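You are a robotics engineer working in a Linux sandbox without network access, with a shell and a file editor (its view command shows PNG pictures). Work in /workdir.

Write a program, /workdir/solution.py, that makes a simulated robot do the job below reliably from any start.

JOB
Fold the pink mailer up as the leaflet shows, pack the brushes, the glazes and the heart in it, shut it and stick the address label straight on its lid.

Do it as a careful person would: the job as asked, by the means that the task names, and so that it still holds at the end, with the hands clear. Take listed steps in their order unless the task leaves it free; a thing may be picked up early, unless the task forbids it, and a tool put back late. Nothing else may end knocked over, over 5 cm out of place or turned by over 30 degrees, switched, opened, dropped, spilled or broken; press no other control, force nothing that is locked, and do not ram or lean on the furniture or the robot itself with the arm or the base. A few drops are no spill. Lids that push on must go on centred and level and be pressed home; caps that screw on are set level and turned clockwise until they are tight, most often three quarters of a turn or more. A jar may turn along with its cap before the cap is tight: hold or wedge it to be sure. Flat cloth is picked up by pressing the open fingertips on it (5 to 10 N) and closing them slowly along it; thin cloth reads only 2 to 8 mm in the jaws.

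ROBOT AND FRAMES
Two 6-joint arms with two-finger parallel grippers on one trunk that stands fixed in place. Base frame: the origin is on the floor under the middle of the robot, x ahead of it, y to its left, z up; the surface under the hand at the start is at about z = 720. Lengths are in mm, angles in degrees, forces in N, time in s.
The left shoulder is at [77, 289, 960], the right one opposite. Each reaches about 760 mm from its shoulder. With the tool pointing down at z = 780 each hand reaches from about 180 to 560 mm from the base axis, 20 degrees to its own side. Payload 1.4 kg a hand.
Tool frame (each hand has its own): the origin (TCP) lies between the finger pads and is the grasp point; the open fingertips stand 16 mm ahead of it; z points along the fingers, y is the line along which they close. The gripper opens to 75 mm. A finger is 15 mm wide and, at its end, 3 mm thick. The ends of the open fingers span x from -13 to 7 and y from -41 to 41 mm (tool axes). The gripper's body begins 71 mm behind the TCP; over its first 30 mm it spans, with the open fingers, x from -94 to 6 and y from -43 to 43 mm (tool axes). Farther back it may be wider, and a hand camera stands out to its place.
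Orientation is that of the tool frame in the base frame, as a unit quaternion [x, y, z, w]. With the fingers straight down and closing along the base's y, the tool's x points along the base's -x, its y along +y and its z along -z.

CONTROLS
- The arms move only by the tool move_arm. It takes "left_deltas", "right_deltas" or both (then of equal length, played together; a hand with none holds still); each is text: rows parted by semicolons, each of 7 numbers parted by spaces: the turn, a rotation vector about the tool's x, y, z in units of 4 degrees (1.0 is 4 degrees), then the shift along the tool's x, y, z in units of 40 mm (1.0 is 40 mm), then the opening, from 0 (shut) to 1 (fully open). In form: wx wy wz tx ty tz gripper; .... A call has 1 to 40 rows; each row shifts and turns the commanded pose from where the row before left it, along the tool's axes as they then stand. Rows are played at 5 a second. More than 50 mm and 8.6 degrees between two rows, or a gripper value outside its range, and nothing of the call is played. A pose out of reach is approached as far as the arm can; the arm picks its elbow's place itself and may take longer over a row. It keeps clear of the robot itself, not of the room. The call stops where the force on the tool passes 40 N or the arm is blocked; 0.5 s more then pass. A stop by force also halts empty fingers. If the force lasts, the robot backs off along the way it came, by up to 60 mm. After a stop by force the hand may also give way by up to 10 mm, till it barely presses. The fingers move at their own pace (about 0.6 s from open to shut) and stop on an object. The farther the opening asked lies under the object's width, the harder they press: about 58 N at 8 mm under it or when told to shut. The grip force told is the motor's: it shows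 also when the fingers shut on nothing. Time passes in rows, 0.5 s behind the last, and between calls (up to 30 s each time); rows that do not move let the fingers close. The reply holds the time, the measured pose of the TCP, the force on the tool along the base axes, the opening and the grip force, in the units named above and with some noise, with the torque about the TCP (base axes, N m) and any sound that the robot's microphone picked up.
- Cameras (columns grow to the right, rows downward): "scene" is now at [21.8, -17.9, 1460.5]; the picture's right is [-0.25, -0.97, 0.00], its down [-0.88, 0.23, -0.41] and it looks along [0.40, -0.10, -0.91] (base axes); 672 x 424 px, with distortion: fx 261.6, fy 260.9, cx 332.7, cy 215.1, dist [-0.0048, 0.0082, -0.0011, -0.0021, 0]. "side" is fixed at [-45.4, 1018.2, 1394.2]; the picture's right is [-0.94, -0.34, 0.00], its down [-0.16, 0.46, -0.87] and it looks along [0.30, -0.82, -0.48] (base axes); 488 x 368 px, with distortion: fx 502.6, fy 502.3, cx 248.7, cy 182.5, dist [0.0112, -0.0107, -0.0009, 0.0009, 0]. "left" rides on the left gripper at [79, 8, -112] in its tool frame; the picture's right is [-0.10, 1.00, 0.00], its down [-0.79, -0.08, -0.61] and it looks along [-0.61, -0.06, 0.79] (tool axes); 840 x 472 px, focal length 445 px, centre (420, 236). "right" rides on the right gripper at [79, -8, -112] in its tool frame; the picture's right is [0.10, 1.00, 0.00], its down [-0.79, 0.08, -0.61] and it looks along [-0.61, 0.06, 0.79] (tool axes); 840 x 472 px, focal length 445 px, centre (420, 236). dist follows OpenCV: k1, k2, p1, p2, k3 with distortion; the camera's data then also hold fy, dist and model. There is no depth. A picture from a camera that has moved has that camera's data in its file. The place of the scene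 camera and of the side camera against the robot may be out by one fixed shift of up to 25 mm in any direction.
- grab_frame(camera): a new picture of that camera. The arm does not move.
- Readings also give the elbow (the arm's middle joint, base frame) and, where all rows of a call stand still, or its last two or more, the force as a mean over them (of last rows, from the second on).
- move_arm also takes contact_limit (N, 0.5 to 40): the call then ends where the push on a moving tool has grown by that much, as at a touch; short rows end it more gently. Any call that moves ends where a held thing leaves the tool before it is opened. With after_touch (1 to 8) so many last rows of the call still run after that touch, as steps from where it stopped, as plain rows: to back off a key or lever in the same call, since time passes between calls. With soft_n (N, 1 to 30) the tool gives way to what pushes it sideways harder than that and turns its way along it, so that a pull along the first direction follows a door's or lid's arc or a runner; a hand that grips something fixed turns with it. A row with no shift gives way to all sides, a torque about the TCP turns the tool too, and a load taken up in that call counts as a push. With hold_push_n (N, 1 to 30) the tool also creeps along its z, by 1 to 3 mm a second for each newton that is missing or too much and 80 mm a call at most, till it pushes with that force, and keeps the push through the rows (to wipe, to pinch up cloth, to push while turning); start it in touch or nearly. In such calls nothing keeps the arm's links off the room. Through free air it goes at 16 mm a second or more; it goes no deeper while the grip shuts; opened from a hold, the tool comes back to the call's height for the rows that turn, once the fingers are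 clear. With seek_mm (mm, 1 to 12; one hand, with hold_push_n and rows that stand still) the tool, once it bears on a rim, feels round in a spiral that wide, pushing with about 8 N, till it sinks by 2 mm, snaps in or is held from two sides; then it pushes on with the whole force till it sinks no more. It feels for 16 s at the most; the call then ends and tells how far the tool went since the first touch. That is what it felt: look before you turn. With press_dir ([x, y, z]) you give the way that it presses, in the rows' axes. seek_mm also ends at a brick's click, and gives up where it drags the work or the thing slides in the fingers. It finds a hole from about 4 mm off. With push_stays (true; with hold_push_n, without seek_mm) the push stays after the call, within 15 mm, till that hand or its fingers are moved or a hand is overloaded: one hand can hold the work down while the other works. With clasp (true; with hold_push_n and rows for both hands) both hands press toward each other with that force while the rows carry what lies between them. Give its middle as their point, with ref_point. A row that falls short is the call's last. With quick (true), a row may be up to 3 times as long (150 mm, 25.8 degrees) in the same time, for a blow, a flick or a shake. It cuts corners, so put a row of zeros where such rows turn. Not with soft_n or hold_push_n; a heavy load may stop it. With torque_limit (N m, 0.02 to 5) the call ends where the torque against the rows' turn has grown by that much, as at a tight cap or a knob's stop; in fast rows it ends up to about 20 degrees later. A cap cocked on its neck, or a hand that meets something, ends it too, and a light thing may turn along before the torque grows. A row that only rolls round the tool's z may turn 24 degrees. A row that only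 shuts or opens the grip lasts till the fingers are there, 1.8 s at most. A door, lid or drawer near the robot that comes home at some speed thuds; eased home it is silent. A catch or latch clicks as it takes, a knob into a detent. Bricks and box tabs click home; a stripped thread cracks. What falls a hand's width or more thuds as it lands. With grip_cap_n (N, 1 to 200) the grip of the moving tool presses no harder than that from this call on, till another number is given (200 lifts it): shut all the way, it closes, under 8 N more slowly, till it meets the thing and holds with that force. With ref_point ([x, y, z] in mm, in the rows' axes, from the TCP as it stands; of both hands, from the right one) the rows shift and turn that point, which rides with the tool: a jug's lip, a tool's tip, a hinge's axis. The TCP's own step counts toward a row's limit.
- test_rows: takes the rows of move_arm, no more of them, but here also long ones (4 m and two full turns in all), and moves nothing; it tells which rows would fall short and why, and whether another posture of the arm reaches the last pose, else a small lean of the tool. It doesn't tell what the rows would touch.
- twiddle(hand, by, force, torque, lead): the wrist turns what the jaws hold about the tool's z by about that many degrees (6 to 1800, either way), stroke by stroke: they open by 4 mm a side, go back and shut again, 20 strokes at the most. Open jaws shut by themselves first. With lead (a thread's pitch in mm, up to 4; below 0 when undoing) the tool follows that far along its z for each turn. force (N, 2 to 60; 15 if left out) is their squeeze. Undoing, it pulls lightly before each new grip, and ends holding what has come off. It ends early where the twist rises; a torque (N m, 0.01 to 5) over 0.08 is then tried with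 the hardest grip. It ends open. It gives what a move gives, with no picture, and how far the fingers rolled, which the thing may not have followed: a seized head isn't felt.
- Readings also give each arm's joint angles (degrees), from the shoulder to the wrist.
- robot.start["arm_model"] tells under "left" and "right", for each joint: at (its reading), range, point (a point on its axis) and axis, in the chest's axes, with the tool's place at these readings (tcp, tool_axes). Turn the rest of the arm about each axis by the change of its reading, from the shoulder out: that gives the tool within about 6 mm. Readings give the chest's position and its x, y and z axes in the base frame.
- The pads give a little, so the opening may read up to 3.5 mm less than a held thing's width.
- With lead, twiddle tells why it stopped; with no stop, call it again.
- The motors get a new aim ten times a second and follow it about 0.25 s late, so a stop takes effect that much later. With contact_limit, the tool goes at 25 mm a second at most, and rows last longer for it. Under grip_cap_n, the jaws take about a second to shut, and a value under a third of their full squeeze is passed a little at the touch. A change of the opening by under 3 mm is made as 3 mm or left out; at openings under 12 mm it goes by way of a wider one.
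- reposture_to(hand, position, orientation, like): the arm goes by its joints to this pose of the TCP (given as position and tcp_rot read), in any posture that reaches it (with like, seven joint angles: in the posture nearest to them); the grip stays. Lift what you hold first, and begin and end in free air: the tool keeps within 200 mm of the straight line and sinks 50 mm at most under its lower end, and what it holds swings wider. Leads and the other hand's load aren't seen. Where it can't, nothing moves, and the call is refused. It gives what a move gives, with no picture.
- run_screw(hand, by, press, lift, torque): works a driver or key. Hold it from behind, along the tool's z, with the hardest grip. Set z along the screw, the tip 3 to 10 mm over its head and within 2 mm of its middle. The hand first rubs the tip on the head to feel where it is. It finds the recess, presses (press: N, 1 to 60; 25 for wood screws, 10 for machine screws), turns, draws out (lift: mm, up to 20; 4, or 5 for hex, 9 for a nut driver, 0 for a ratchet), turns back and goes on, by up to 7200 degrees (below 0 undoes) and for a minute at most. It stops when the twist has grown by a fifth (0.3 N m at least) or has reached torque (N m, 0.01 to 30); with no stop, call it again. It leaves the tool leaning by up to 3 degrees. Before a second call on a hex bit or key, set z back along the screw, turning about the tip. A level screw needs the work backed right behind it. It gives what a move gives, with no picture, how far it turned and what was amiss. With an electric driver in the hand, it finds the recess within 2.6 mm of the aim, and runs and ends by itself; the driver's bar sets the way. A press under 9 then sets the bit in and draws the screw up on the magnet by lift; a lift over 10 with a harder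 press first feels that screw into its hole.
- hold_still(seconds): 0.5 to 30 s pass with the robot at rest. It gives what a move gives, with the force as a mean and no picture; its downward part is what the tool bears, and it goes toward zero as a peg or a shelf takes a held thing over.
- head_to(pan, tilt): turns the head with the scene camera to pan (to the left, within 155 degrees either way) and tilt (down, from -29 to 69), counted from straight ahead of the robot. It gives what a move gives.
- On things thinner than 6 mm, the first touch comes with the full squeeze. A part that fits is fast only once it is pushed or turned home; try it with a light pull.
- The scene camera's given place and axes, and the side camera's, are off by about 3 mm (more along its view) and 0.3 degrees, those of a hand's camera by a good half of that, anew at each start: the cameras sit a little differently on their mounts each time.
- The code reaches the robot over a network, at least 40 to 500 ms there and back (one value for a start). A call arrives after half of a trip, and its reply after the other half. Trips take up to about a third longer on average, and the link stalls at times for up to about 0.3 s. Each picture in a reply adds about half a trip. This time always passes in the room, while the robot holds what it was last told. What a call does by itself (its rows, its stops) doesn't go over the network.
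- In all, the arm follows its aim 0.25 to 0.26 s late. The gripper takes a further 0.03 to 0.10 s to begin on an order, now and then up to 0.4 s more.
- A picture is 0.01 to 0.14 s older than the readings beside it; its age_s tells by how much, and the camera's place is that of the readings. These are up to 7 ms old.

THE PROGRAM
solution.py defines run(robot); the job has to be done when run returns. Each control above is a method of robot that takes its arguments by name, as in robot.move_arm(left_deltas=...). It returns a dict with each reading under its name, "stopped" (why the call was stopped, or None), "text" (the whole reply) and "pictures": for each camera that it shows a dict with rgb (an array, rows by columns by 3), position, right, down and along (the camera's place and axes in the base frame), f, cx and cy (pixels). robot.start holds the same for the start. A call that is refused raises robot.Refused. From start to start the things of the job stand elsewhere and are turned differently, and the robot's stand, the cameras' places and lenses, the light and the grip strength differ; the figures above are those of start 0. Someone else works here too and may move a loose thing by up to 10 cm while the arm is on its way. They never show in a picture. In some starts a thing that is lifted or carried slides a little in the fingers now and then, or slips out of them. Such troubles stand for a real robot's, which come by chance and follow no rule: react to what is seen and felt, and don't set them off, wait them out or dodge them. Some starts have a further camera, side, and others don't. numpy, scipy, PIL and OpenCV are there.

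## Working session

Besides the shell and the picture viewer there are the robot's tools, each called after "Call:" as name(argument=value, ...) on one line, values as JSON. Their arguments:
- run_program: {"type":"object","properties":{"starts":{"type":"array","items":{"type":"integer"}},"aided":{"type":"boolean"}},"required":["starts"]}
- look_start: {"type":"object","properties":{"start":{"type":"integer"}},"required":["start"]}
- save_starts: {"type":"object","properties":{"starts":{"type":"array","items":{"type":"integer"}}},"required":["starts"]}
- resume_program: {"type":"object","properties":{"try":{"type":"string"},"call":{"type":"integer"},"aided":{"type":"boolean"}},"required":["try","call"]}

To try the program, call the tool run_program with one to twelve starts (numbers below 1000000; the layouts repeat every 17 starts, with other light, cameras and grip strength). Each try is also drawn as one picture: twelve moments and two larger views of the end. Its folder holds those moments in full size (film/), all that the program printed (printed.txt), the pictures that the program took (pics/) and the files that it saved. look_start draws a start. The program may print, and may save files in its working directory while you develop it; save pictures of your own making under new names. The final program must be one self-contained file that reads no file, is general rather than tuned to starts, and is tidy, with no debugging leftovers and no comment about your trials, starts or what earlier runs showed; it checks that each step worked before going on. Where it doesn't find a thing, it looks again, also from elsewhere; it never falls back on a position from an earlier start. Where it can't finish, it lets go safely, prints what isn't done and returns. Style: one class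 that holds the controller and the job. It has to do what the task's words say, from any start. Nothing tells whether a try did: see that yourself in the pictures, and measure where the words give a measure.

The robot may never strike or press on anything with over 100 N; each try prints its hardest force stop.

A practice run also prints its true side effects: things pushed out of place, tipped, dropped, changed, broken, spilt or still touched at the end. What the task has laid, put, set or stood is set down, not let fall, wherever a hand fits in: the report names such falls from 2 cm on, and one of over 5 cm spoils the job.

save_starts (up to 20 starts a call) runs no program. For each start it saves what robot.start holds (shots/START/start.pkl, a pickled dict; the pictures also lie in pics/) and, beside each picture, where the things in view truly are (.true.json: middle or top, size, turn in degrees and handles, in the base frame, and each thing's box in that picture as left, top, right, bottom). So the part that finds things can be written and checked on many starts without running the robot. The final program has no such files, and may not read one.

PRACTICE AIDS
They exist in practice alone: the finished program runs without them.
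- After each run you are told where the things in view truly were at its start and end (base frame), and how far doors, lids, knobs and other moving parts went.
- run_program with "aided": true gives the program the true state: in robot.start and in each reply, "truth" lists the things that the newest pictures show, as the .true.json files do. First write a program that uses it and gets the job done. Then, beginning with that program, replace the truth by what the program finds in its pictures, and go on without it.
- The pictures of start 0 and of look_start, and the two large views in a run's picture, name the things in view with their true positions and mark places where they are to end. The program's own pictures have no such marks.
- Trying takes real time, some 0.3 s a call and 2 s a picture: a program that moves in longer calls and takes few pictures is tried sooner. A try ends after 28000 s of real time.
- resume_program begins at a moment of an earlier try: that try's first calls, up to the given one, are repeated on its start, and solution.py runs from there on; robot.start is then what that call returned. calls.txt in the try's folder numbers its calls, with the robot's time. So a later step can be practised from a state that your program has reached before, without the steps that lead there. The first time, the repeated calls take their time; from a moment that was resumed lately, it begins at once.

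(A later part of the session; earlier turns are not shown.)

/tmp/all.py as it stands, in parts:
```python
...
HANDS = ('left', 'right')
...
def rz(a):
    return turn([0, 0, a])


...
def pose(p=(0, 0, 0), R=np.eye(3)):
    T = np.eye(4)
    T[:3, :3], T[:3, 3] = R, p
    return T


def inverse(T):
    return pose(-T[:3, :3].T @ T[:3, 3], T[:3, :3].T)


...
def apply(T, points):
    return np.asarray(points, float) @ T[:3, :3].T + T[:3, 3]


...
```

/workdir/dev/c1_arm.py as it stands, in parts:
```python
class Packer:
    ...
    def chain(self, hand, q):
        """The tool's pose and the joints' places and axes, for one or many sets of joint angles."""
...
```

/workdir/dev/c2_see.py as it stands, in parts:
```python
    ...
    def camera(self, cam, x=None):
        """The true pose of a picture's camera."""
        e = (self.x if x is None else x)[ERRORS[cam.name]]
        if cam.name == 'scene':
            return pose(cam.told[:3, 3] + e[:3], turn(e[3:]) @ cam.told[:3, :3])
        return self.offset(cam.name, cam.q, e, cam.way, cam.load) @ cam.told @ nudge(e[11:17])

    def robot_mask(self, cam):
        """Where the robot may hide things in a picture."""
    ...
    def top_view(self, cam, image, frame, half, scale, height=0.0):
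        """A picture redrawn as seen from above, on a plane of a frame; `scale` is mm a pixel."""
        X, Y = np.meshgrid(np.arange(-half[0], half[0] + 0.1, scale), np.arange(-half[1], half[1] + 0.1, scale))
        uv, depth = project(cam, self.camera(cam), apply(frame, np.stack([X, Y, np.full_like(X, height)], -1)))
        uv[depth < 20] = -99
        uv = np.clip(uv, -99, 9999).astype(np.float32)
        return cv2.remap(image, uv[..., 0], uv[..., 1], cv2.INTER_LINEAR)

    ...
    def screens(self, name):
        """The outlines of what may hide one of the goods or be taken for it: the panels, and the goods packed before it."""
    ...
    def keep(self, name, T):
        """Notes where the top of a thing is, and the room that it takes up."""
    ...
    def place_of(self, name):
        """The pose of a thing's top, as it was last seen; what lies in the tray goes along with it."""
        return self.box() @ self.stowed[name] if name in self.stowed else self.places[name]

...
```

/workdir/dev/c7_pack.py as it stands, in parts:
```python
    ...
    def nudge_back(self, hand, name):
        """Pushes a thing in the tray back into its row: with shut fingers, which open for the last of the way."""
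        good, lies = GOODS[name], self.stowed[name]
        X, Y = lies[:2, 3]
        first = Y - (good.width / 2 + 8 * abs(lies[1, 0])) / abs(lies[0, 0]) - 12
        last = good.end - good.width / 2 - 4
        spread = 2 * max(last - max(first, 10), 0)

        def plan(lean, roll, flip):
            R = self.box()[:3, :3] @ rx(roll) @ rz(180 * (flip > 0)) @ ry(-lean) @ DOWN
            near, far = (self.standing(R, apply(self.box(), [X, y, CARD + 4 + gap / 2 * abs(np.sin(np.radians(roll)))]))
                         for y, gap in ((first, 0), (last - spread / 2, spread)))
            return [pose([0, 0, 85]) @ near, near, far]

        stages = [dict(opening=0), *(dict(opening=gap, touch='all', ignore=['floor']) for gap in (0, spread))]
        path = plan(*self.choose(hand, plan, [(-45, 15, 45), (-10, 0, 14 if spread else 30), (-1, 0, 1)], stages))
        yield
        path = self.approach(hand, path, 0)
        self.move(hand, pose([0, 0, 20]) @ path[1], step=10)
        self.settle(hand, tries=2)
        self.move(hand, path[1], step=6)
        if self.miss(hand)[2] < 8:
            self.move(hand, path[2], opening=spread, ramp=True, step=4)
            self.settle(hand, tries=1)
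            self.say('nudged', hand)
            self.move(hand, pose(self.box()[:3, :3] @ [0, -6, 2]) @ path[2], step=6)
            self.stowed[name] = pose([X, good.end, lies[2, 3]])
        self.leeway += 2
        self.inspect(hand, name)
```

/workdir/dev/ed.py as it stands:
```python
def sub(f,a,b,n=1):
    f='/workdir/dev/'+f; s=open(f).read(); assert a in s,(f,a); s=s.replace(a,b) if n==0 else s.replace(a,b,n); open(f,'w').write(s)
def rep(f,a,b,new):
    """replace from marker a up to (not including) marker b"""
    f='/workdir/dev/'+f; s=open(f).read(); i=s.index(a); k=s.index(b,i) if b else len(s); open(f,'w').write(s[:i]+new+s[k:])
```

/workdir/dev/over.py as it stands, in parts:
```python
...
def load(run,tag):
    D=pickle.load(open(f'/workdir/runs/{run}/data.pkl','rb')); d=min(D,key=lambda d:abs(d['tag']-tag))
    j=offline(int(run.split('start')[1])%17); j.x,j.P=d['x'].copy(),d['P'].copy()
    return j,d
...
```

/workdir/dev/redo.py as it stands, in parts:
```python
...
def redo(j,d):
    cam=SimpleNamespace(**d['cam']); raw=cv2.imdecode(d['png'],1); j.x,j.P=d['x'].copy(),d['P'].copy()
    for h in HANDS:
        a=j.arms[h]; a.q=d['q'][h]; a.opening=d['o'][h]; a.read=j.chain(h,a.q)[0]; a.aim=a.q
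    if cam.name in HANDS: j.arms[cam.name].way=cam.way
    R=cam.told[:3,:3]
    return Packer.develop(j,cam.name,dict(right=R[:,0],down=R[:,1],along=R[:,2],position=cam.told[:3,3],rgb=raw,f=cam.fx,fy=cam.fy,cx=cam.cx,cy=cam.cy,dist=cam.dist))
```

View /tmp/m.png

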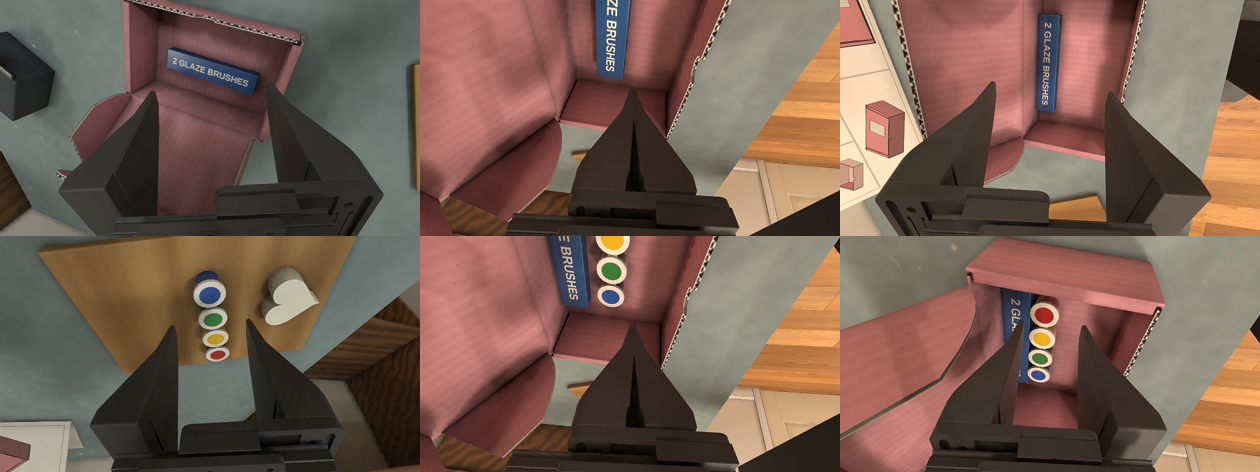

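```bash
cd /workdir; sed -n 289,313p dev/c0_head.py; for s in 93 94 95 96 97 98 99 100 101 105 106 108; do echo -n "$s: "; grep -E "(seek|found).* glazes" runs/095_start$s/log.txt | awk '{for(i=1;i<=NF;i++) if($i=="glazes") printf "%s ", $(i+1)}'; echo; done
```

```text
# ---------------------------------------------------------------- how things look from above

WHITE, WOOD, DARK, GREEN = (205, 203, 190), (140, 103, 62), (48, 50, 52), (115, 128, 125)
PINK, SHADED_PINK = (185, 120, 125), (128, 80, 84)


def make_looks():
    """Each thing: the area that is compared, then its patches as outline, colour and the height of their sides."""
    t = np.linspace(0, 2 * np.pi, 60, endpoint=False)
    heart = 1.69 * np.c_[5 * np.cos(2 * t) - 13 * np.cos(t) + 2 * np.cos(3 * t) + np.cos(4 * t) - 2.54, 16 * np.sin(t) ** 3]
    pots = list(zip((-43, -14.3, 14.3, 43), ((165, 50, 42), (212, 175, 35), (62, 130, 65), (48, 88, 155))))
    label = [(oblong(50, 76), WHITE, 0), (oblong(37, 13, -22), (120, 120, 112), 0)]
    label += [(oblong(length, 4.5, y) + [length / 2 - 21, 0], (140, 138, 130), 0)
              for length, y in ((30, 29), (31, 16), (40, 7), (41, -2))]
    return {
        'brushes': [oblong(148, 46), (oblong(130, 28), (55, 92, 145), 16), (oblong(113, 9), (115, 135, 165), 0)],
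        'glazes': [oblong(128, 42), *[(disc(13, x), WHITE, 18) for x, _ in pots], *[(disc(8.8, x), c, 0) for x, c in pots]],
        'heart': [disc(38, -2), (heart, WHITE, 17)],
        'board': [np.r_[oblong(210, 280)[[0, 1, 2, 3, 0]], oblong(140, 205)[[0, 1, 2, 3, 0]]], (oblong(170, 240), WOOD, 10)],
        'label': [oblong(62, 88), *label],
        'feeder': [oblong(160, 190, 30), (oblong(120, 110, 49), DARK, 75), *label],
        'leaflet': [oblong(480, 44, -8), (oblong(420, 60, 30), WHITE, 0)],
    }


93: 0.72 0.63 0.84 0.81 0.82 
94: 0.73 0.72 0.19 0.75 0.88 0.81 0.87 0.86 
95: 0.78 0.68 0.83 0.67 0.88 
96: 0.75 0.69 0.84 0.84 0.87 
97: 0.76 0.80 0.66 0.88 0.56 
98: 0.84 0.79 0.85 0.89 0.56 
99: 0.82 0.77 0.83 0.82 0.54 0.60 0.60 0.61 0.62 0.52 
100: 0.69 0.51 0.80 0.82 0.55 
101: 0.68 0.82 0.86 0.88 0.59 0.59 
105: 0.77 0.85 0.87 0.82 0.44 0.37 0.27 0.38 0.20 0.28 0.33 0.44 0.37 0.12 0.37 0.20 0.28 0.32 0.44 0.38 0.28 0.37 0.21 0.39 0.35 0.45 0.37 0.26 0.38 0.22 0.38 0.36 0.45 0.38 0.28 0.37 0.42 0.28 0.33 0.45 0.37 0.21 0.37 0.20 0.42 0.32 0.44 0.37 0.27 0.37 0.42 0.41 0.33 
106: 0.78 0.74 0.81 0.86 0.58 
108: 0.77 0.78 0.84 0.89 0.61 
```

```bash
cd /workdir; grep -E "(seek|found).* glazes" runs/095_start99/log.txt; cat dev/fake.py | head -60; cat dev/over.py
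```

```text
  found glazes 0.82 [420. 279. 748.]
  seek left glazes 0.77 [-2.6  3.7  0. ]
  seek left glazes 0.83 [1.  0.1 0. ]
  seek left glazes 0.82 [ 3.2  0.4 -0.5]
  seek right glazes 0.54 [ -7.  -31.2   0. ]
  seek right glazes 0.60 [-0.8 -0.3 -0.5]
  seek right glazes 0.60 [0.8 0.3 0.5]
  seek right glazes 0.61 [-0.5 -0.4  0. ]
  seek right glazes 0.62 [ 0.9 -0.1  0.5]
  seek right glazes 0.52 [-1.3  0.2  0.5]
"""offline stand-in robot: ideal kinematics, no physics; for syntax/planner checks"""
import pickle,json,glob,sys,time,os
exec(compile(''.join(open(f).read() for f in sorted(glob.glob('/workdir/dev/c[0-9]_*.py')))+open('/workdir/dev/harness.py').read(),'/tmp/all.py','exec'))
open('/tmp/all.py','w').write(''.join(open(f).read() for f in sorted(glob.glob('/workdir/dev/c[0-9]_*.py')))+open('/workdir/dev/harness.py').read())
class Fake:
    Refused=RuntimeError
    def __init__(s,n):
        s.start=pickle.load(open(f'/workdir/shots/{n}/start.pkl','rb')); s.r=dict(s.start); s.j=Packer(s); s.rows=0; s.width={h:0 for h in HANDS}
        s.T={h:s.j.arms[h].read for h in HANDS}; s.things={}
        for f in glob.glob(f'/workdir/shots/{n}/pics/*.true.json'):
            for t in json.load(open(f))['things']: s.things[t['name']]=t
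    def move_arm(s,**k):
        n=0
        for h in HANDS:
            if h+'_deltas' in k:
                rows=k[h+'_deltas'].split(';'); n=len(rows)
                for row in rows:
                    v=np.array(row.split(),float); assert np.linalg.norm(v[:3])*4<8.6 and np.linalg.norm(v[3:6])*40<50
                    s.T[h]=s.T[h]@pose(v[3:6]*40,turn(v[:3]*4))
                q=s.j.solve(h,s.T[h])[0]
                s.r.update({h+'_joint angles':list(np.insert(q,2,0)),h+'_position':s.T[h][:3,3],h+'_tcp_rot':Rotation.from_matrix(s.T[h][:3,:3]).as_quat(),h+'_opening':max(v[6]*75,s.width[h])})
        s.r.update(stopped=None,text='',time=s.r['time']+n*0.2+0.9); return dict(s.r)
    def hold_still(s,**k): return dict(s.r)
    def head_to(s,**k): return dict(s.r)
    def grab_frame(s,**k): return {}
class Dry(Dev):
    KEEP=False
    def shot(s,n): return None
    def realign(s,h): pass
    def settle(s,*a,**k): pass
    def track(s,c,**k): return True
    def track_near(s,c): return True
    def gauge(s,*a): return False
    def misfit(s,c): return 0 if c is None else Packer.misfit(s,c)
    def heave(s,g): return True
    def overfold_front(s,h):
        g=super().overfold_front(h); next(g); yield; s.holding(h,2.5,next,g,None)
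    def say(s,tag,*h):
        if tag.startswith('STEP'): log(tag,'t%d'%s.reply['time'],'cpu %d'%(time.process_time()-s.t0),s.x[:3])
    def lab(s,*a): pass
    def mark(s,n): pass
    def pry(s,g): return True
    def seat(s,h): s.clicks=2
    def miss(s,h): return np.zeros(3)
    def seek(s,cam,name,*a): s.keep(name,s.place_of(name)); return True
    def spot_label_old(s,h):
        p=s.places['label'][:3,3]; s.look(h,p,0.25*unit((p-s.arms[h].base)*[1,1,0])-[0,0,1],(130,170,260))
    def locate(s,cam,name,frame,*a): return 1.0*(a[:2]!=(12,12)),frame
    def holding(s,h,w,f,*a):
        s.robot.r.width[h]=w
        try: return f(*a)
        finally: s.robot.r.width[h]=0
    def pinch(s,h,n,p): return s.holding(h,2.5,super().pinch,h,n,p)
    def roll(s,h):
        g=super().roll(h); next(g); yield; s.holding(h,10,next,g,None)
    def pack(s,h,n):
        g=super().pack(h,n); next(g); yield; s.holding(h,GOODS[n].width,next,g,None)
    def survey(j):
        T=j.robot.r.things; j.play({h:[j.rest_pose(h)] for h in HANDS}); t=T['pink mailer']
        j.x[:3]=*t['centre'][:2],t['yaw']
"""over.py run tag ... : draws the estimated outline on saved pictures (tag = call number of the picture)"""
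import sys
exec(open('/workdir/dev/fake.py').read())
LOGFILE[0]=sys.stdout
def load(run,tag):
    D=pickle.load(open(f'/workdir/runs/{run}/data.pkl','rb')); d=min(D,key=lambda d:abs(d['tag']-tag))
    j=offline(int(run.split('start')[1])%17); j.x,j.P=d['x'].copy(),d['P'].copy()
    return j,d
if __name__=='__main__':
    ims=[]
    for a in sys.argv[1:]:
        run,tag=a.split(':'); j,d=load(run,int(tag)); cam=SimpleNamespace(**d['cam']); im=cv2.imdecode(d['png'],1)[...,::-1].copy()
        T=inverse(j.box())@j.camera(cam)
        for name,P in panel_poses(j.angles()).items():
            uv,z=project(cam,T,apply(P,RIMS[name][0]))
            for u,v in uv[z>20]:
                if abs(u)<3000 and abs(v)<3000: cv2.circle(im,(int(u),int(v)),1,(0,255,0),-1)
        cv2.putText(im,'%s %d'%(run,d['tag']),(5,20),0,0.6,(0,255,255),2); ims.append(cv2.resize(im,(640,380)))
    if len(ims)%2: ims.append(ims[0]*0)
    cv2.imwrite('/tmp/m.png',np.vstack([np.hstack(ims[k:k+2]) for k in range(0,len(ims),2)]))
```

```bash
cd /workdir; sed -n 1,80p dev/harness.py | grep -n -A16 "def shot\|def develop\|DATA" | head -50; sed -n 1,62p dev/c2_see.py
```

```text
34:    DATA, WHY, KEEP = [], 0, True
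35-    def truth(self):
36-        T = self.robot.truth; out = []
37-        for k, v in SHORT.items():
38-            t = T.get('pink mailer ' + k)
39-            if t and abs(t['now']) > 1.5: out.append('%s%d' % (v, t['now']))
40-        m = T.get('pink mailer')
41-        return (('box%s y%d t%d ' % ([int(v) for v in m['centre']], m['yaw'], m['tilt'])) if m else '') + ' '.join(out)
42-    def belief(self):
43-        T = self.robot.truth; A = self.angles(); m = T.get('pink mailer')
44-        if not m: return 'est %s ' % self.x[:3] + ' '.join('%s%d' % (k, A[v]) for k, v in LONG.items() if abs(A[v]) > 1.5)
45-        off = ['%s%+d' % (v, A[LONG[v]] - T['pink mailer ' + k]['now']) for k, v in SHORT.items() if 'pink mailer ' + k in T and abs(A[LONG[v]] - T['pink mailer ' + k]['now']) > 4]
46-        return 'off %s ' % np.r_[self.x[:2] - m['centre'][:2], wrap(self.x[2] - m['yaw'])] + ' '.join(off)
47-    def say(self, tag, *hands):
48-        s = '#%d t%d %s ' % (self.robot.n, self.reply['time'], tag)
49-        for h in hands:
50-            a = self.arms[h]; s += '%s miss%s F%s o%.0f ' % (h[0], self.miss(h), (self.box()[:3, :3].T @ a.force).round().astype(int), a.opening)
--
72:    def shot(self, name):
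73-        cam = super().shot(name)
74-        if self.KEEP:
75:            Dev.DATA.append(dict(tag=self.robot.n, cam={k: v for k, v in cam.__dict__.items() if k not in ('rgb', 'light', 'pink', 'hidden', 'raw')}, png=cv2.imencode('.png', cam.raw)[1], x=self.x.copy(), P=self.P.copy(),
76-                                 truth=dict(self.robot.truth), q={h: self.arms[h].q for h in HANDS}, o={h: self.arms[h].opening for h in HANDS}, places=dict(self.places)))
77-        return cam
78-    def chosen(self, hand, plan, stages, avoid, room, v):
79-        if room < max(self.least, 0.5) and self.WHY: self.why(hand, plan(*v), stages, avoid, v, room)
80-    def why(self, hand, poses, stages, avoid, v, room):
    # ------------------------------------------------------------ pictures

    def shot(self, name):
        """A new picture, with its camera's data and the measures of colour that are used."""
        reply = self.robot.grab_frame(camera=name)
        self.clicks += reply.get('text', '').count('click')
        return self.develop(name, reply['pictures'][name])

    def develop(self, name, picture):
        R = Rotation.from_matrix(np.array([picture[k] for k in ('right', 'down', 'along')]).T).as_matrix()
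        rgb = cv2.GaussianBlur(picture['rgb'].astype(np.float32), (0, 0), 0.8)
        light = rgb.mean(-1)
        cam = SimpleNamespace(
            name=name, told=pose(picture['position'], R), fx=picture['f'], fy=picture.get('fy', picture['f']),
            cx=picture['cx'], cy=picture['cy'], dist=picture.get('dist'), raw=picture['rgb'], rgb=rgb,
            light=light, pink=(rgb[..., 0] + rgb[..., 2] - 2 * rgb[..., 1]) / (light + 8))
        if name in HANDS:
            arm = self.arms[name]
            cam.q, cam.way, cam.load = arm.q, arm.way, self.load(name, arm.q)
        cam.hidden = self.robot_mask(cam)
        self.allow_for_glare(cam)
        return cam

    def allow_for_glare(self, cam):
        """In an over-exposed picture the mailer turns white: there, what is burnt out counts as pink."""
        T, burnt = inverse(self.box()) @ self.camera(cam), cam.rgb[..., 0] > 250
        shape = self.silhouette(cam, T, panel_poses(self.angles())) * (1 - cam.hidden)
        if burnt[shape > 0].sum() > 0.3 * shape.sum():
            near = cv2.dilate(shape, np.ones((61, 61))) > 0
            cam.pink = np.where(burnt, np.maximum(cam.pink, np.where(near, 0.3, 0.14)), cam.pink)

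    def camera(self, cam, x=None):
        """The true pose of a picture's camera."""
        e = (self.x if x is None else x)[ERRORS[cam.name]]
        if cam.name == 'scene':
            return pose(cam.told[:3, 3] + e[:3], turn(e[3:]) @ cam.told[:3, :3])
        return self.offset(cam.name, cam.q, e, cam.way, cam.load) @ cam.told @ nudge(e[11:17])

    def robot_mask(self, cam):
        """Where the robot may hide things in a picture."""
        T, mask = self.camera(cam), np.zeros(cam.light.shape, np.uint8)
        solids = [[(x, y, z) for x in (-100, 158) for y in (-480, 480) for z in (830, 900)]]
        for hand, arm in self.arms.items():
            for side in (-1, 1):
                solids.append(apply(self.tool(hand), [(x, side * (arm.opening / 2 + y), z) for z, back, thick in FINGER
                                                      for x in (back - 2, 9) for y in (-2, thick + 2)]))
            solids.append(apply(self.tool(hand), [(x, y, z) for x in (-95, 9) for y in (-50, 50) for z in (-50, -90)]))
            if hand != cam.name:
                p = self.chain(hand, arm.q)[1]
                solids.append(apply(self.tool(hand), [(x, y, z) for x in (0, 98) for y in (-22, 22) for z in (-104, -140)]))
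                for centre in np.concatenate([np.linspace(p[a], p[b], 12) for a, b in ((0, 2), (2, 3), (3, 4))]):
                    uv, depth = project(cam, T, centre)
                    if depth > 60 and np.abs(uv).max() < 3000:
                        cv2.circle(mask, (int(uv[0]), int(uv[1])), int(cam.fx * 62 / depth), 1, -1)
        for corners in solids:
            uv, depth = project(cam, T, np.array(corners, float))
            if (depth > 15).sum() > 3:
                cv2.fillConvexPoly(mask, cv2.convexHull(np.int32(np.clip(uv[depth > 15], -9999, 9999))), 1)
        return mask.astype(np.float32)

    # ------------------------------------------------------------ following the mailer
```

```bash
cd /workdir; cat > dev/gview.py <<'E'
"""gview.py name run:call ... : top view round the true place of a thing, with the mask"""
import sys
exec(open('/workdir/dev/over.py').read().split("if __name__")[0])
TR={'glazes':'glaze','brushes':'brush','heart':'heart'}
def prep(run,tag):
    j,d=load(run,tag); cam=SimpleNamespace(**d['cam']); cam.raw=cv2.imdecode(d['png'],1)
    cam.rgb=cv2.GaussianBlur(cam.raw.astype(np.float32),(0,0),0.8); cam.light=cam.rgb.mean(-1)
    for h in HANDS:
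        a=j.arms[h]; a.q=d['q'][h]; a.opening=d['o'][h]
    if cam.name in HANDS:
        j.tool=lambda h,T=j.camera(cam)@inverse(CAMERA[cam.name]) if 'CAMERA' in globals() else None,old=j.tool: T if h==cam.name and T is not None else old(h)
    cam.hidden=j.robot_mask(cam)
    for k,T in d['places'].items(): j.keep(k,T)
    return j,d,cam
if __name__=='__main__':
    name=sys.argv[1]; ims=[]
    for a in sys.argv[2:]:
        run,tag=a.split(':'); j,d,cam=prep(run,int(tag))
        frame=j.place_of(name); half=(110,60); scale=0.5
        v=j.top_view(cam,cam.rgb,frame,half,scale); seen=np.float32(j.top_view(cam,1-cam.hidden,frame,half,scale)>0.99)
        eye=apply(inverse(frame),j.camera(cam)[:3,3])
        for p in j.screens(name):
            p=apply(inverse(frame),p)
            if p[:,2].max()>-8:
                high=np.clip(p[:,2:],0,0.9*eye[2]); c=(p+(p-eye)*high/(eye[2]-high))[:,:2]
                cv2.fillPoly(seen,[np.round((c+half)/scale).astype(np.int32)],0)
        v=v*(0.45+0.55*seen[...,None]); v[seen==0,1]+=40
        print(a,d['tag'],cam.name,eye.round(),list(j.stowed))
        ims.append(np.clip(v,0,255).astype(np.uint8)[...,::-1])
    while len(ims)%3: ims.append(ims[0]*0)
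    cv2.imwrite('/tmp/m.png',np.vstack([np.hstack(ims[k:k+3]) for k in range(0,len(ims),3)]))
E
grep -n -A8 "def tool" dev/c*.py | head -14; grep -n -A12 "^def offline" dev/fake.py; python3 dev/gview.py glazes 095_start99:666 095_start99:679 095_start99:681 095_start99:713 095_start99:725 095_start105:686
```

```text
dev/c1_arm.py:126:    def tool(self, hand):
dev/c1_arm.py-127-        """The best estimate of where the tool truly is."""
dev/c1_arm.py-128-        arm = self.arms[hand]
dev/c1_arm.py-129-        return self.offset(hand, arm.q, way=arm.way) @ arm.read
dev/c1_arm.py-130-
dev/c1_arm.py-131-    def joints_for(self, hand, goal):
dev/c1_arm.py-132-        """Joint readings at which the tool truly is at the goal, and the margin to the limits."""
dev/c1_arm.py-133-        errors = self.x[ERRORS[hand]]
dev/c1_arm.py-134-        q, margin = self.solve(hand, inverse(self.flaws(hand, errors, np.zeros(6))[0]) @ goal)
62:def offline(n):
63-    j=Dry.make(Fake(n)); j.t0=time.process_time(); f=f'/workdir/dev/worlds/{n}.pkl'
64-    j.WORLD=pickle.load(open(f,'rb')) if os.path.exists(f) else None
65-    return j
66-def restored(ck):
67-    n=int(re.search(r'start(\d+)',ck)[1])%17; j=offline(n); d=pickle.load(open(ck,'rb'))[2]; j.__dict__.update(d)
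68-    for h in HANDS: j.robot.r.T[h]=j.arms[h].command
69-    LOGFILE[0]=sys.stdout; j.WHY=1
70-    return j
095_start99:666 666 left [ 74.  77. 288.] ['glazes', 'brushes']
095_start99:679 679 right [-74.  64. 290.] ['glazes', 'brushes']
095_start99:681 681 right [136. -25. 167.] ['glazes', 'brushes']
095_start99:713 713 right [ 78. -77. 288.] ['glazes', 'brushes']
095_start99:725 725 right [ 77. -62. 286.] ['glazes', 'brushes']
095_start105:686 688 left [-151.   -6.  155.] ['brushes']
```

```bash
cd /workdir; grep -n -A16 "def chain" dev/c1_arm.py; python3 - <<'E'
import re
s=open('/workdir/dev/gview.py').read()
s=s.replace("""    if cam.name in HANDS:
        j.tool=lambda h,T=j.camera(cam)@inverse(CAMERA[cam.name]) if 'CAMERA' in globals() else None,old=j.tool: T if h==cam.name and T is not None else old(h)
""","").replace("a.opening=d['o'][h]","a.opening=d['o'][h]; a.read=j.chain(h,a.q)[0]")
open('/workdir/dev/gview.py','w').write(s)
E
python3 dev/gview.py glazes 095_start99:666 095_start99:679 095_start99:681 095_start99:713 095_start99:725 095_start105:686
```

```text
65:    def chain(self, hand, q):
66-        """The tool's pose and the joints' places and axes, for one or many sets of joint angles."""
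67-        arm, s = self.arms[hand], SIDE[hand]
68-        a = np.moveaxis(np.radians(q), -1, 0)[..., None]
69-        up, sin, cos = np.array([0, 0, 1.0]), np.sin(a), np.cos(a)
70-        out, side = cos[0] * [1, 0, 0] + sin[0] * [0, s, 0], cos[0] * [0, s, 0] - sin[0] * [1, 0, 0]
71-        points = [arm.base + 0 * out, arm.base + arm.links[0] * out]
72-        for length, pitch in zip(arm.links[1:], (a[1], a[1] + a[2] - arm.bend, a[1] + a[2] + a[3])):
73-            link, across = np.sin(pitch) * out + np.cos(pitch) * up, np.cos(pitch) * out - np.sin(pitch) * up
74-            points.append(points[-1] + length * link)
75-        z = sin[4] * link + cos[4] * side
76-        x = cos[5] * across - sin[5] * (cos[4] * link - sin[4] * side)
77-        T = np.zeros(z.shape[:-1] + (4, 4))
78-        T[..., :3, :3] = np.stack([x, np.cross(z, x), z], -1)
79-        T[..., :3, 3], T[..., 3, 3] = points[-1] - T[..., :3, :3] @ arm.wrist, 1
80-        return T, np.stack(points + points[-1:], -2), s * np.stack([up + 0 * z, side, side, side, across, z], -2)
81-
095_start99:666 666 left [ 74.  77. 288.] ['glazes', 'brushes']
095_start99:679 679 right [-74.  64. 290.] ['glazes', 'brushes']
095_start99:681 681 right [136. -25. 167.] ['glazes', 'brushes']
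095_start99:713 713 right [ 78. -77. 288.] ['glazes', 'brushes']
095_start99:725 725 right [ 77. -62. 286.] ['glazes', 'brushes']
095_start105:686 688 left [-151.   -6.  155.] ['brushes']
```

View /tmp/m.png

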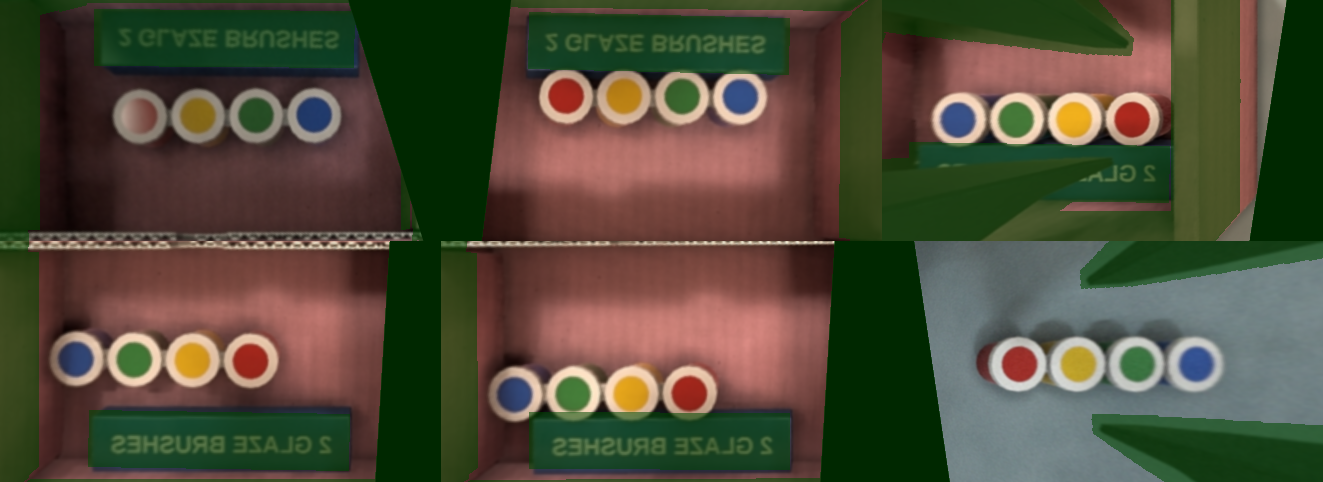

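```bash
cd /workdir/dev; PYTHONPATH=. python3 - <<'E'
from ed import *
sub('c7_pack.py',"self.stowed[name] = pose([X, good.end, lies[2, 3]])","self.stowed[name] = pose([X, good.end, lies[2, 3]], rz(180 * (lies[0, 0] < 0)))")
E
cd ..; awk '/^#576 /,/^#721 /' runs/095_start105/log.txt | sed -E 's/F(89|90) B[0-9]+ //; s/lfe89 lbe89 rfe89 rbe89 lo89 lt92 li86 ro89 rt9[12] ri8[678] //; s/lfe-4 lbe-4 //' | cut -c1-250 | head -90
```

```text
#576 t1525 watched | box[436, 25, 721] y-94 t0 L-33 T82 lw93 rw92 | off [-11.8  -4.1   0.5] li+5 
#576 t1525 STEP bending the flap by 68 degrees | box[436, 25, 721] y-94 t0 L-33 T82 lw93 rw92 | off [-11.8  -4.1   0.5] li+5 
MARK bending_the_flap_by_68_degrees call 576 time 1525 cpu 237
  rehearsed lid left [424.2  20.9 -93.5] 1.03 False
  seek left brushes 0.93 [-4.9  0.8  0.5]
  seek left glazes 0.85 [-8.8  2.   0.5]
#584 t1542 gripped l miss[-1.6 -3.7  0.2] F[-1  0  3] o27 | F89
#586 t1548 carried l miss[-0.7 -0.2  0.2] F[-1  1  0] o27 | 
#592 t1554 set l miss[0.5 2.2 0.9] F[ 1 -1  2] o27 | 
#594 t1557 STEP brushes | box[436, 25, 721] y-94 t0 L-33 T82 lw93 rw92 | off [-11.8  -4.1   0.5] li+5 
  rehearsed lid left [424.2  20.9 -93.5] 1.03 False
  seek left brushes 0.88 [ 1.3 -0.3  0. ]
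#601 t1574 gripped l miss[0.2 5.1 0.7] F[0 0 1] o28 | 
  track left 58 0.21 moved [-0.9 -0.3 -0.1]
  track left 59 0.19 moved [-0.1 -0.  -0.2]
#604 t1579 carried l miss[-2.7  1.  -1.2] F[-1 -2 -1] o28 | box[436, 0, 721] y-98 t0 L-32
  TROUBLE brushes something is in the way of the brushes stow:2626 perform:1348 pack:2320 put:2290
  realign left [ 0.8  2.9 21. ]
  realign left [ -0.3  -5.6 -21.1]
  !612 ["stopped in row 8 (left hand): the force on the tool changed by as much as was asked; the commanded pose now lies on the row's line, as far along as the tool got"]
  track scene 543 0.91 moved [  0.7 -24.4  -4.1]
#618 t1603 watched | box[437, 0, 721] y-98 t0 L-32 T82 lw93 rw92 | off [-12.1  -3.4   0.4] L-4 li+5 
#618 t1603 STEP brushes | box[437, 0, 721] y-98 t0 L-32 T82 lw93 rw92 | off [-12.1  -3.4   0.4] L-4 li+5 
  track scene 540 0.91 moved [-0.  -0.5 -0.1]
#619 t1603 watched | box[437, 0, 721] y-98 t0 L-32 T82 lw93 rw92 | off [-12.1  -3.9   0.3] L-4 li+5 
  seek scene brushes 0.92 [   1.9    9.3 -178. ]
  track left 162 0.90 moved [-4.3  2.3 -0.2]
  seek left brushes 0.87 [  -4.4    1.7 -180. ]
  rehearsed lid left [420.5  -1.6 -97.9] 1.04 False
  seek left brushes 0.89 [ 2.1 -2.   0. ]
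#629 t1628 gripped l miss[-0.1  4.   0.2] F[0 1 1] o28 | F89
  !631 ['stopped in row 1 (left hand): the held thing left the tool; the commanded pose is now the measured one']
  TROUBLE brushes the left arm was stopped on its way stow:2626 perform:1348 pack:2318 approach:1357 go:1163
  track scene 518 0.91 moved [ 4.2 -2.6  0.3]
#637 t1638 watched | box[437, 0, 721] y-98 t0 L-32 T82 lw93 rw92 | off [-12.2  -4.2   0.4] L-4 rfe-4 rbe-4 li+5 
#637 t1638 STEP brushes | box[437, 0, 721] y-98 t0 L-32 T82 lw93 rw92 | off [-12.2  -4.2   0.4] L-4 rfe-4 rbe-4 li+5 
  track scene 547 0.91 moved [-0.1  0.1 -0.1]
#638 t1638 watched | box[437, 0, 721] y-98 t0 L-32 T82 lw93 rw92 | off [-12.4  -4.1   0.3] L-4 rfe-4 rbe-4 li+5 
  seek scene brushes 0.90 [   3.8    4.6 -180. ]
  track left 207 0.80 moved [-6.   0.4 -1.4]
  seek left brushes 0.87 [  -4.6   -1.5 -180. ]
  rehearsed lid left [418.7  -3.6 -99.1] 1.06 False
  seek left brushes 0.89 [ 2.7 -1.3  0. ]
#646 t1661 gripped l miss[0.6 3.  0.1] F[ 0 -1  2] o28 | F89
  track left 59 0.03 moved [ 0.3 -0.2 -0. ]
  track left 58 0.57 moved [ 0.7 -0.4  0.3]
#649 t1666 carried l miss[-1.3  1.2 -0.4] F[-1 -2  1] o28 | box[437, -2, 721] y-99 t0
#655 t1674 set l miss[-0.2 -0.2 -1.9] F[-1  0  4] o28 | 
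  track left 213 0.83 moved [1.6 0.6 0.4]
  seek left brushes 0.89 [ 1.6  4.1 -0.5]
#660 t1681 packed | box[437, -2, 721] y-99 t0 L-33 T81 lw93 rw92 | off [-16.1  -1.4   0.7] rfe-4 rbe-4 li+5 bru [-5.3 14.3 11. ] y0 t0
#660 t1681 STEP brushes | box[437, -2, 721] y-99 t0 L-33 T81 lw93 rw92 | off [-16.1  -1.4   0.7] rfe-4 rbe-4 li+5 bru [-5.3 14.3 11. ] y0 t0
  rehearsed lid left [420.9  -3.4 -98.3] 0.81 False
  track left 74 0.76 moved [-1.1 -0.1 -0.1]
#666 t1690 nudged l miss[ 0.7 -0.1  1.1] F[-1 -1  0] o31 | box[440, -2, 722] y-99 t0
  track left 94 0.72 moved [ 3.1 -0.4 -0.5]
  seek left brushes 0.86 [-2.9 -0.   0. ]
#670 t1695 packed | box[440, -2, 721] y-99 t0 L-33 T81 lw93 rw92 | off [-17.   -1.8   0.2] rfe-4 rbe-4 li+5 bru [-4.9 43.8 11. ] y0 t0
#670 t1695 STEP brushes | box[440, -2, 721] y-99 t0 L-33 T81 lw93 rw92 | off [-17.   -1.8   0.2] rfe-4 rbe-4 li+5 bru [-4.9 43.8 11. ] y0 t0
MARK packed_brushes call 670 time 1695 cpu 266
  rehearsed lid left [423.   -3.8 -98.8] 1.10 False
  seek left glazes 0.87 [-2.2  2.5 -0.5]
  seek left heart 0.94 [-11.9   3.9  -1. ]
#677 t1712 gripped l miss[ 0.4 -0.4 -0.1] F[1 0 3] o26 | 
#679 t1718 carried l miss[ 0.9 -0.4 -1.2] F[-1 -2  1] o26 | 
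#684 t1724 set l miss[ 0.3 -0.1 -0.9] F[-2 -1  3] o26 | 
#686 t1726 STEP glazes | box[440, -2, 721] y-99 t0 L-33 T81 lw93 rw92 | off [-17.   -1.8   0.2] rfe-4 rbe-4 li+5 bru [-4.9 43.8 11. ] y0 t0
  rehearsed lid left [423.   -3.8 -98.8] 1.15 False
  seek left glazes 0.82 [0.2 2.6 0. ]
#694 t1744 gripped l miss[ 1.9  2.3 -0.6] F[-1  1  2] o26 | 
  !696 ['heard: thud', 'stopped in row 6 (left hand): the held thing left the tool; the commanded pose is now the measured one']
  TROUBLE glazes the left arm was stopped on its way stow:2626 perform:1348 pack:2318 approach:1357 go:1163
  track scene 535 0.90 moved [ 4.7 -2.7  0.7]
#702 t1755 watched | box[440, -2, 721] y-99 t0 L-33 T81 lw93 rw92 | off [-12.3  -4.5   0.9] rfe-4 rbe-4 li+5 bru [-4.9 43.8 11. ] y0 t0
#702 t1755 STEP glazes | box[440, -2, 721] y-99 t0 L-33 T81 lw93 rw92 | off [-12.3  -4.5   0.9] rfe-4 rbe-4 li+5 bru [-4.9 43.8 11. ] y0 t0
  track scene 530 0.90 moved [ 0.2 -0.2 -0.1]
#703 t1755 watched | box[440, -2, 721] y-99 t0 L-33 T81 lw93 rw92 | off [-12.1  -4.7   0.8] rfe-5 rbe-5 li+5 bru [-4.9 43.8 11. ] y0 t0
  seek scene glazes 0.44 [ -4.2 -10.  -38.5]
  track left 168 0.96 moved [-5.8  2.5 -0.2]
  seek left glazes 0.37 [ -1.3  -5.2 -43.5]
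  track left 216 0.83 moved [-1.3  0.7  0.2]
  seek left glazes 0.27 [   9.3 -185.    28.5]
  track left 376 0.88 moved [-0.3  0.8 -0.1]
  seek left glazes 0.38 [ -3.3   3.3 -34.5]
  seek left glazes 0.20 [ 136.4 -133.    99. ]
  track left 203 0.90 moved [ 0.   0.2 -0.7]
  seek left glazes 0.28 [-114.     5.4  -77. ]
  track left 263 0.94 moved [ 0.2 -0.2  0.7]
  seek left glazes 0.33 [-11.   -1.7 -38. ]
  TROUBLE glazes the glazes cannot be found stow:2619 find:2138
```

View /workdir/runs/095_start105/film.png

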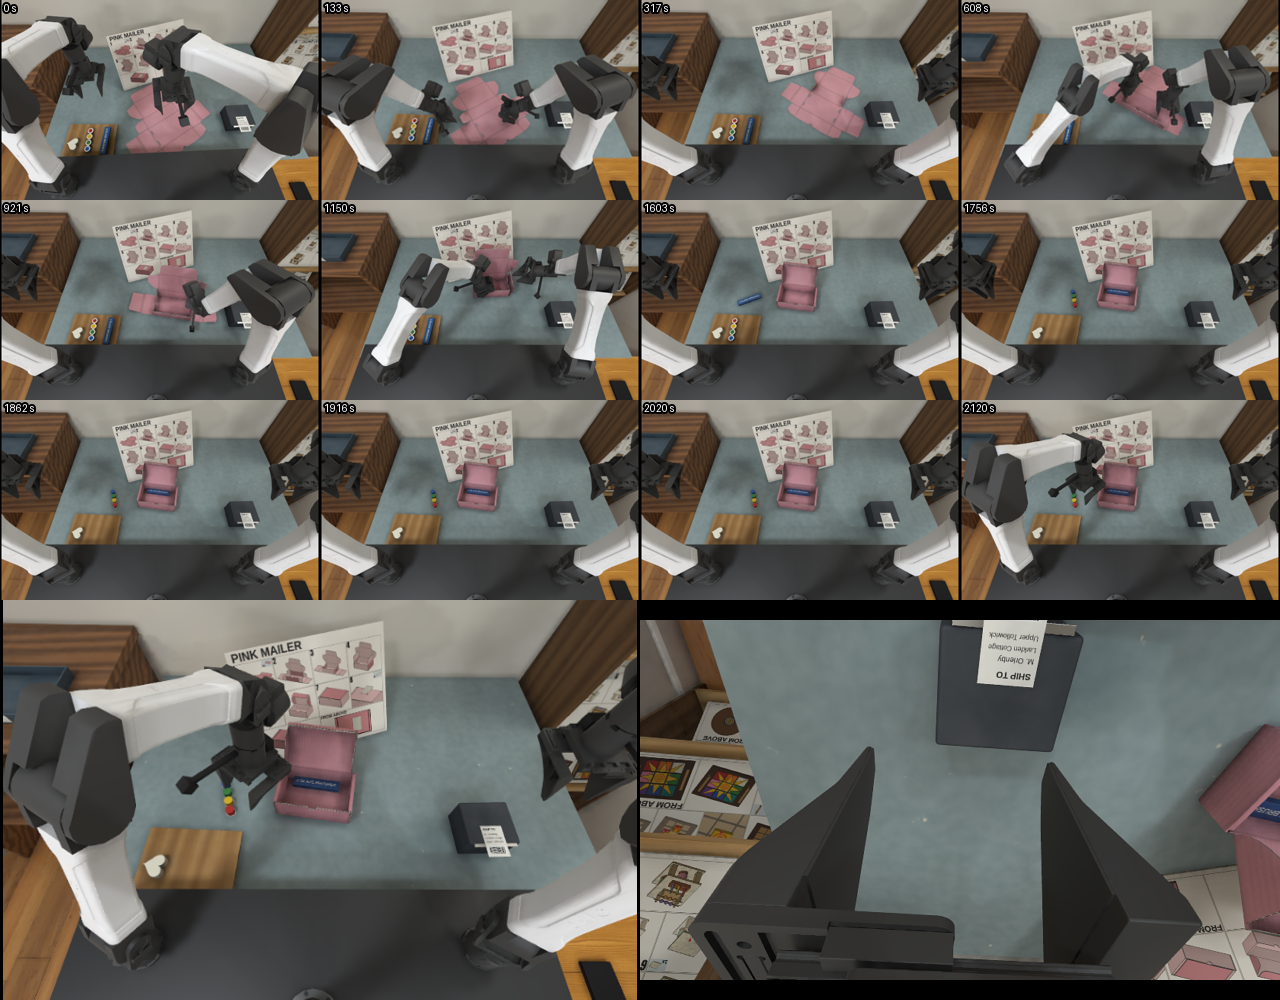

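```bash
cd /workdir; python3 - <<'E'
import pickle,cv2,numpy as np
D=pickle.load(open('runs/095_start105/data.pkl','rb'))
L=[d for d in D if 702<=d['tag']<=722]
print([(d['tag'],d['cam']['name']) for d in L])
for k,t in L[2]['truth'].items():
    if 'mailer' not in k: print(k,t)
ims=[cv2.imdecode(d['png'],1)[...,::-1] for d in L if d['cam']['name']=='left'][:2]
cv2.imwrite('/tmp/m.png',np.hstack([i[:, 100:740] for i in ims]))
E
grep -l "thud" runs/*/log.txt | wc -l; grep -c "left the tool" runs/0[6-9]*/log.txt | grep -v ":0" | tr '\n' ' '
```

```text
[(702, 'scene'), (703, 'scene'), (705, 'left'), (707, 'left'), (709, 'left'), (711, 'left'), (713, 'left'), (715, 'left'), (721, 'scene'), (722, 'scene')]
brushes {'name': 'brushes', 'centre': [484.0, -4.0, 731.0], 'size': [130.0, 28.0, 16.0], 'yaw': -99.0, 'tilt': 0, 'foot_top_z': [723.0, 739.0]}
glazes {'name': 'glazes', 'centre': [442.0, 236.0, 755.0], 'size': [112.0, 26.0, 18.0], 'yaw': 52.0, 'tilt': 1, 'foot_top_z': [745.0, 764.0]}
heart {'name': 'heart', 'centre': [244.0, 387.0, 738.0], 'size': [54.0, 49.0, 17.0], 'yaw': 172.0, 'tilt': 0, 'foot_top_z': [730.0, 747.0]}
address label {'name': 'address label', 'centre': [289.0, -422.0, 795.0], 'size': [50.0, 76.0, 0.0], 'yaw': -89.0, 'tilt': 0, 'foot_top_z': [795.0, 796.0]}
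label feeder {'name': 'label feeder', 'centre': [334.0, -421.0, 757.0], 'size': [120.0, 118.0, 75.0], 'yaw': -89.0, 'tilt': 0, 'foot_top_z': [720.0, 795.0]}
goods board {'name': 'goods board', 'centre': [261.0, 310.0, 725.0], 'size': [170.0, 240.0, 10.0], 'yaw': 178.0, 'tilt': 0, 'foot_top_z': [720.0, 730.0]}
order tray {'name': 'order tray', 'centre': [630.0, 780.0, 915.0], 'size': [280.0, 170.0, 30.0], 'yaw': -90.0, 'tilt': 0, 'foot_top_z': [900.0, 930.0]}
4
runs/065_start25/log.txt:1 runs/068_start25/log.txt:1 runs/074_start30/log.txt:2 runs/074_start31/log.txt:3 runs/074_start32/log.txt:2 runs/074_start35/log.txt:3 runs/074_start36/log.txt:1 runs/077_start31/log.txt:1 runs/077_start32/log.txt:4 runs/077_start33/log.txt:2 runs/077_start35/log.txt:1 runs/077_start37/log.txt:2 runs/077_start39/log.txt:2 runs/077_start40/log.txt:2 runs/079_start42/log.txt:1 runs/079_start44/log.txt:4 runs/079_start45/log.txt:1 runs/079_start46/log.txt:1 runs/079_start47/log.txt:1 runs/079_start51/log.txt:2 runs/079_start53/log.txt:2 runs/079_start54/log.txt:2 runs/079_start55/log.txt:1 runs/079_start58/log.txt:1 runs/082_start45/log.txt:1 runs/083_start45/log.txt:3 runs/083_start57/log.txt:1 runs/083_start61/log.txt:2 runs/083_start64/log.txt:2 runs/083_start65/log.txt:2 runs/083_start67/log.txt:2 runs/083_start69/log.txt:1 runs/083_start71/log.txt:3 runs/083_start72/log.txt:1 runs/083_start73/log.txt:1 runs/087_start65/log.txt:2 runs/087_start67/log.txt:2 runs/087_start72/log.txt:1 runs/087_start73/log.txt:1 runs/087_start75/log.txt:1 runs/089_start65/log.txt:1 runs/091_start89/log.txt:1 runs/095_start101/log.txt:1 runs/095_start105/log.txt:2 runs/095_start108/log.txt:1 runs/095_start94/log.txt:1 runs/095_start95/log.txt:1 runs/095_start96/log.txt:2 
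```

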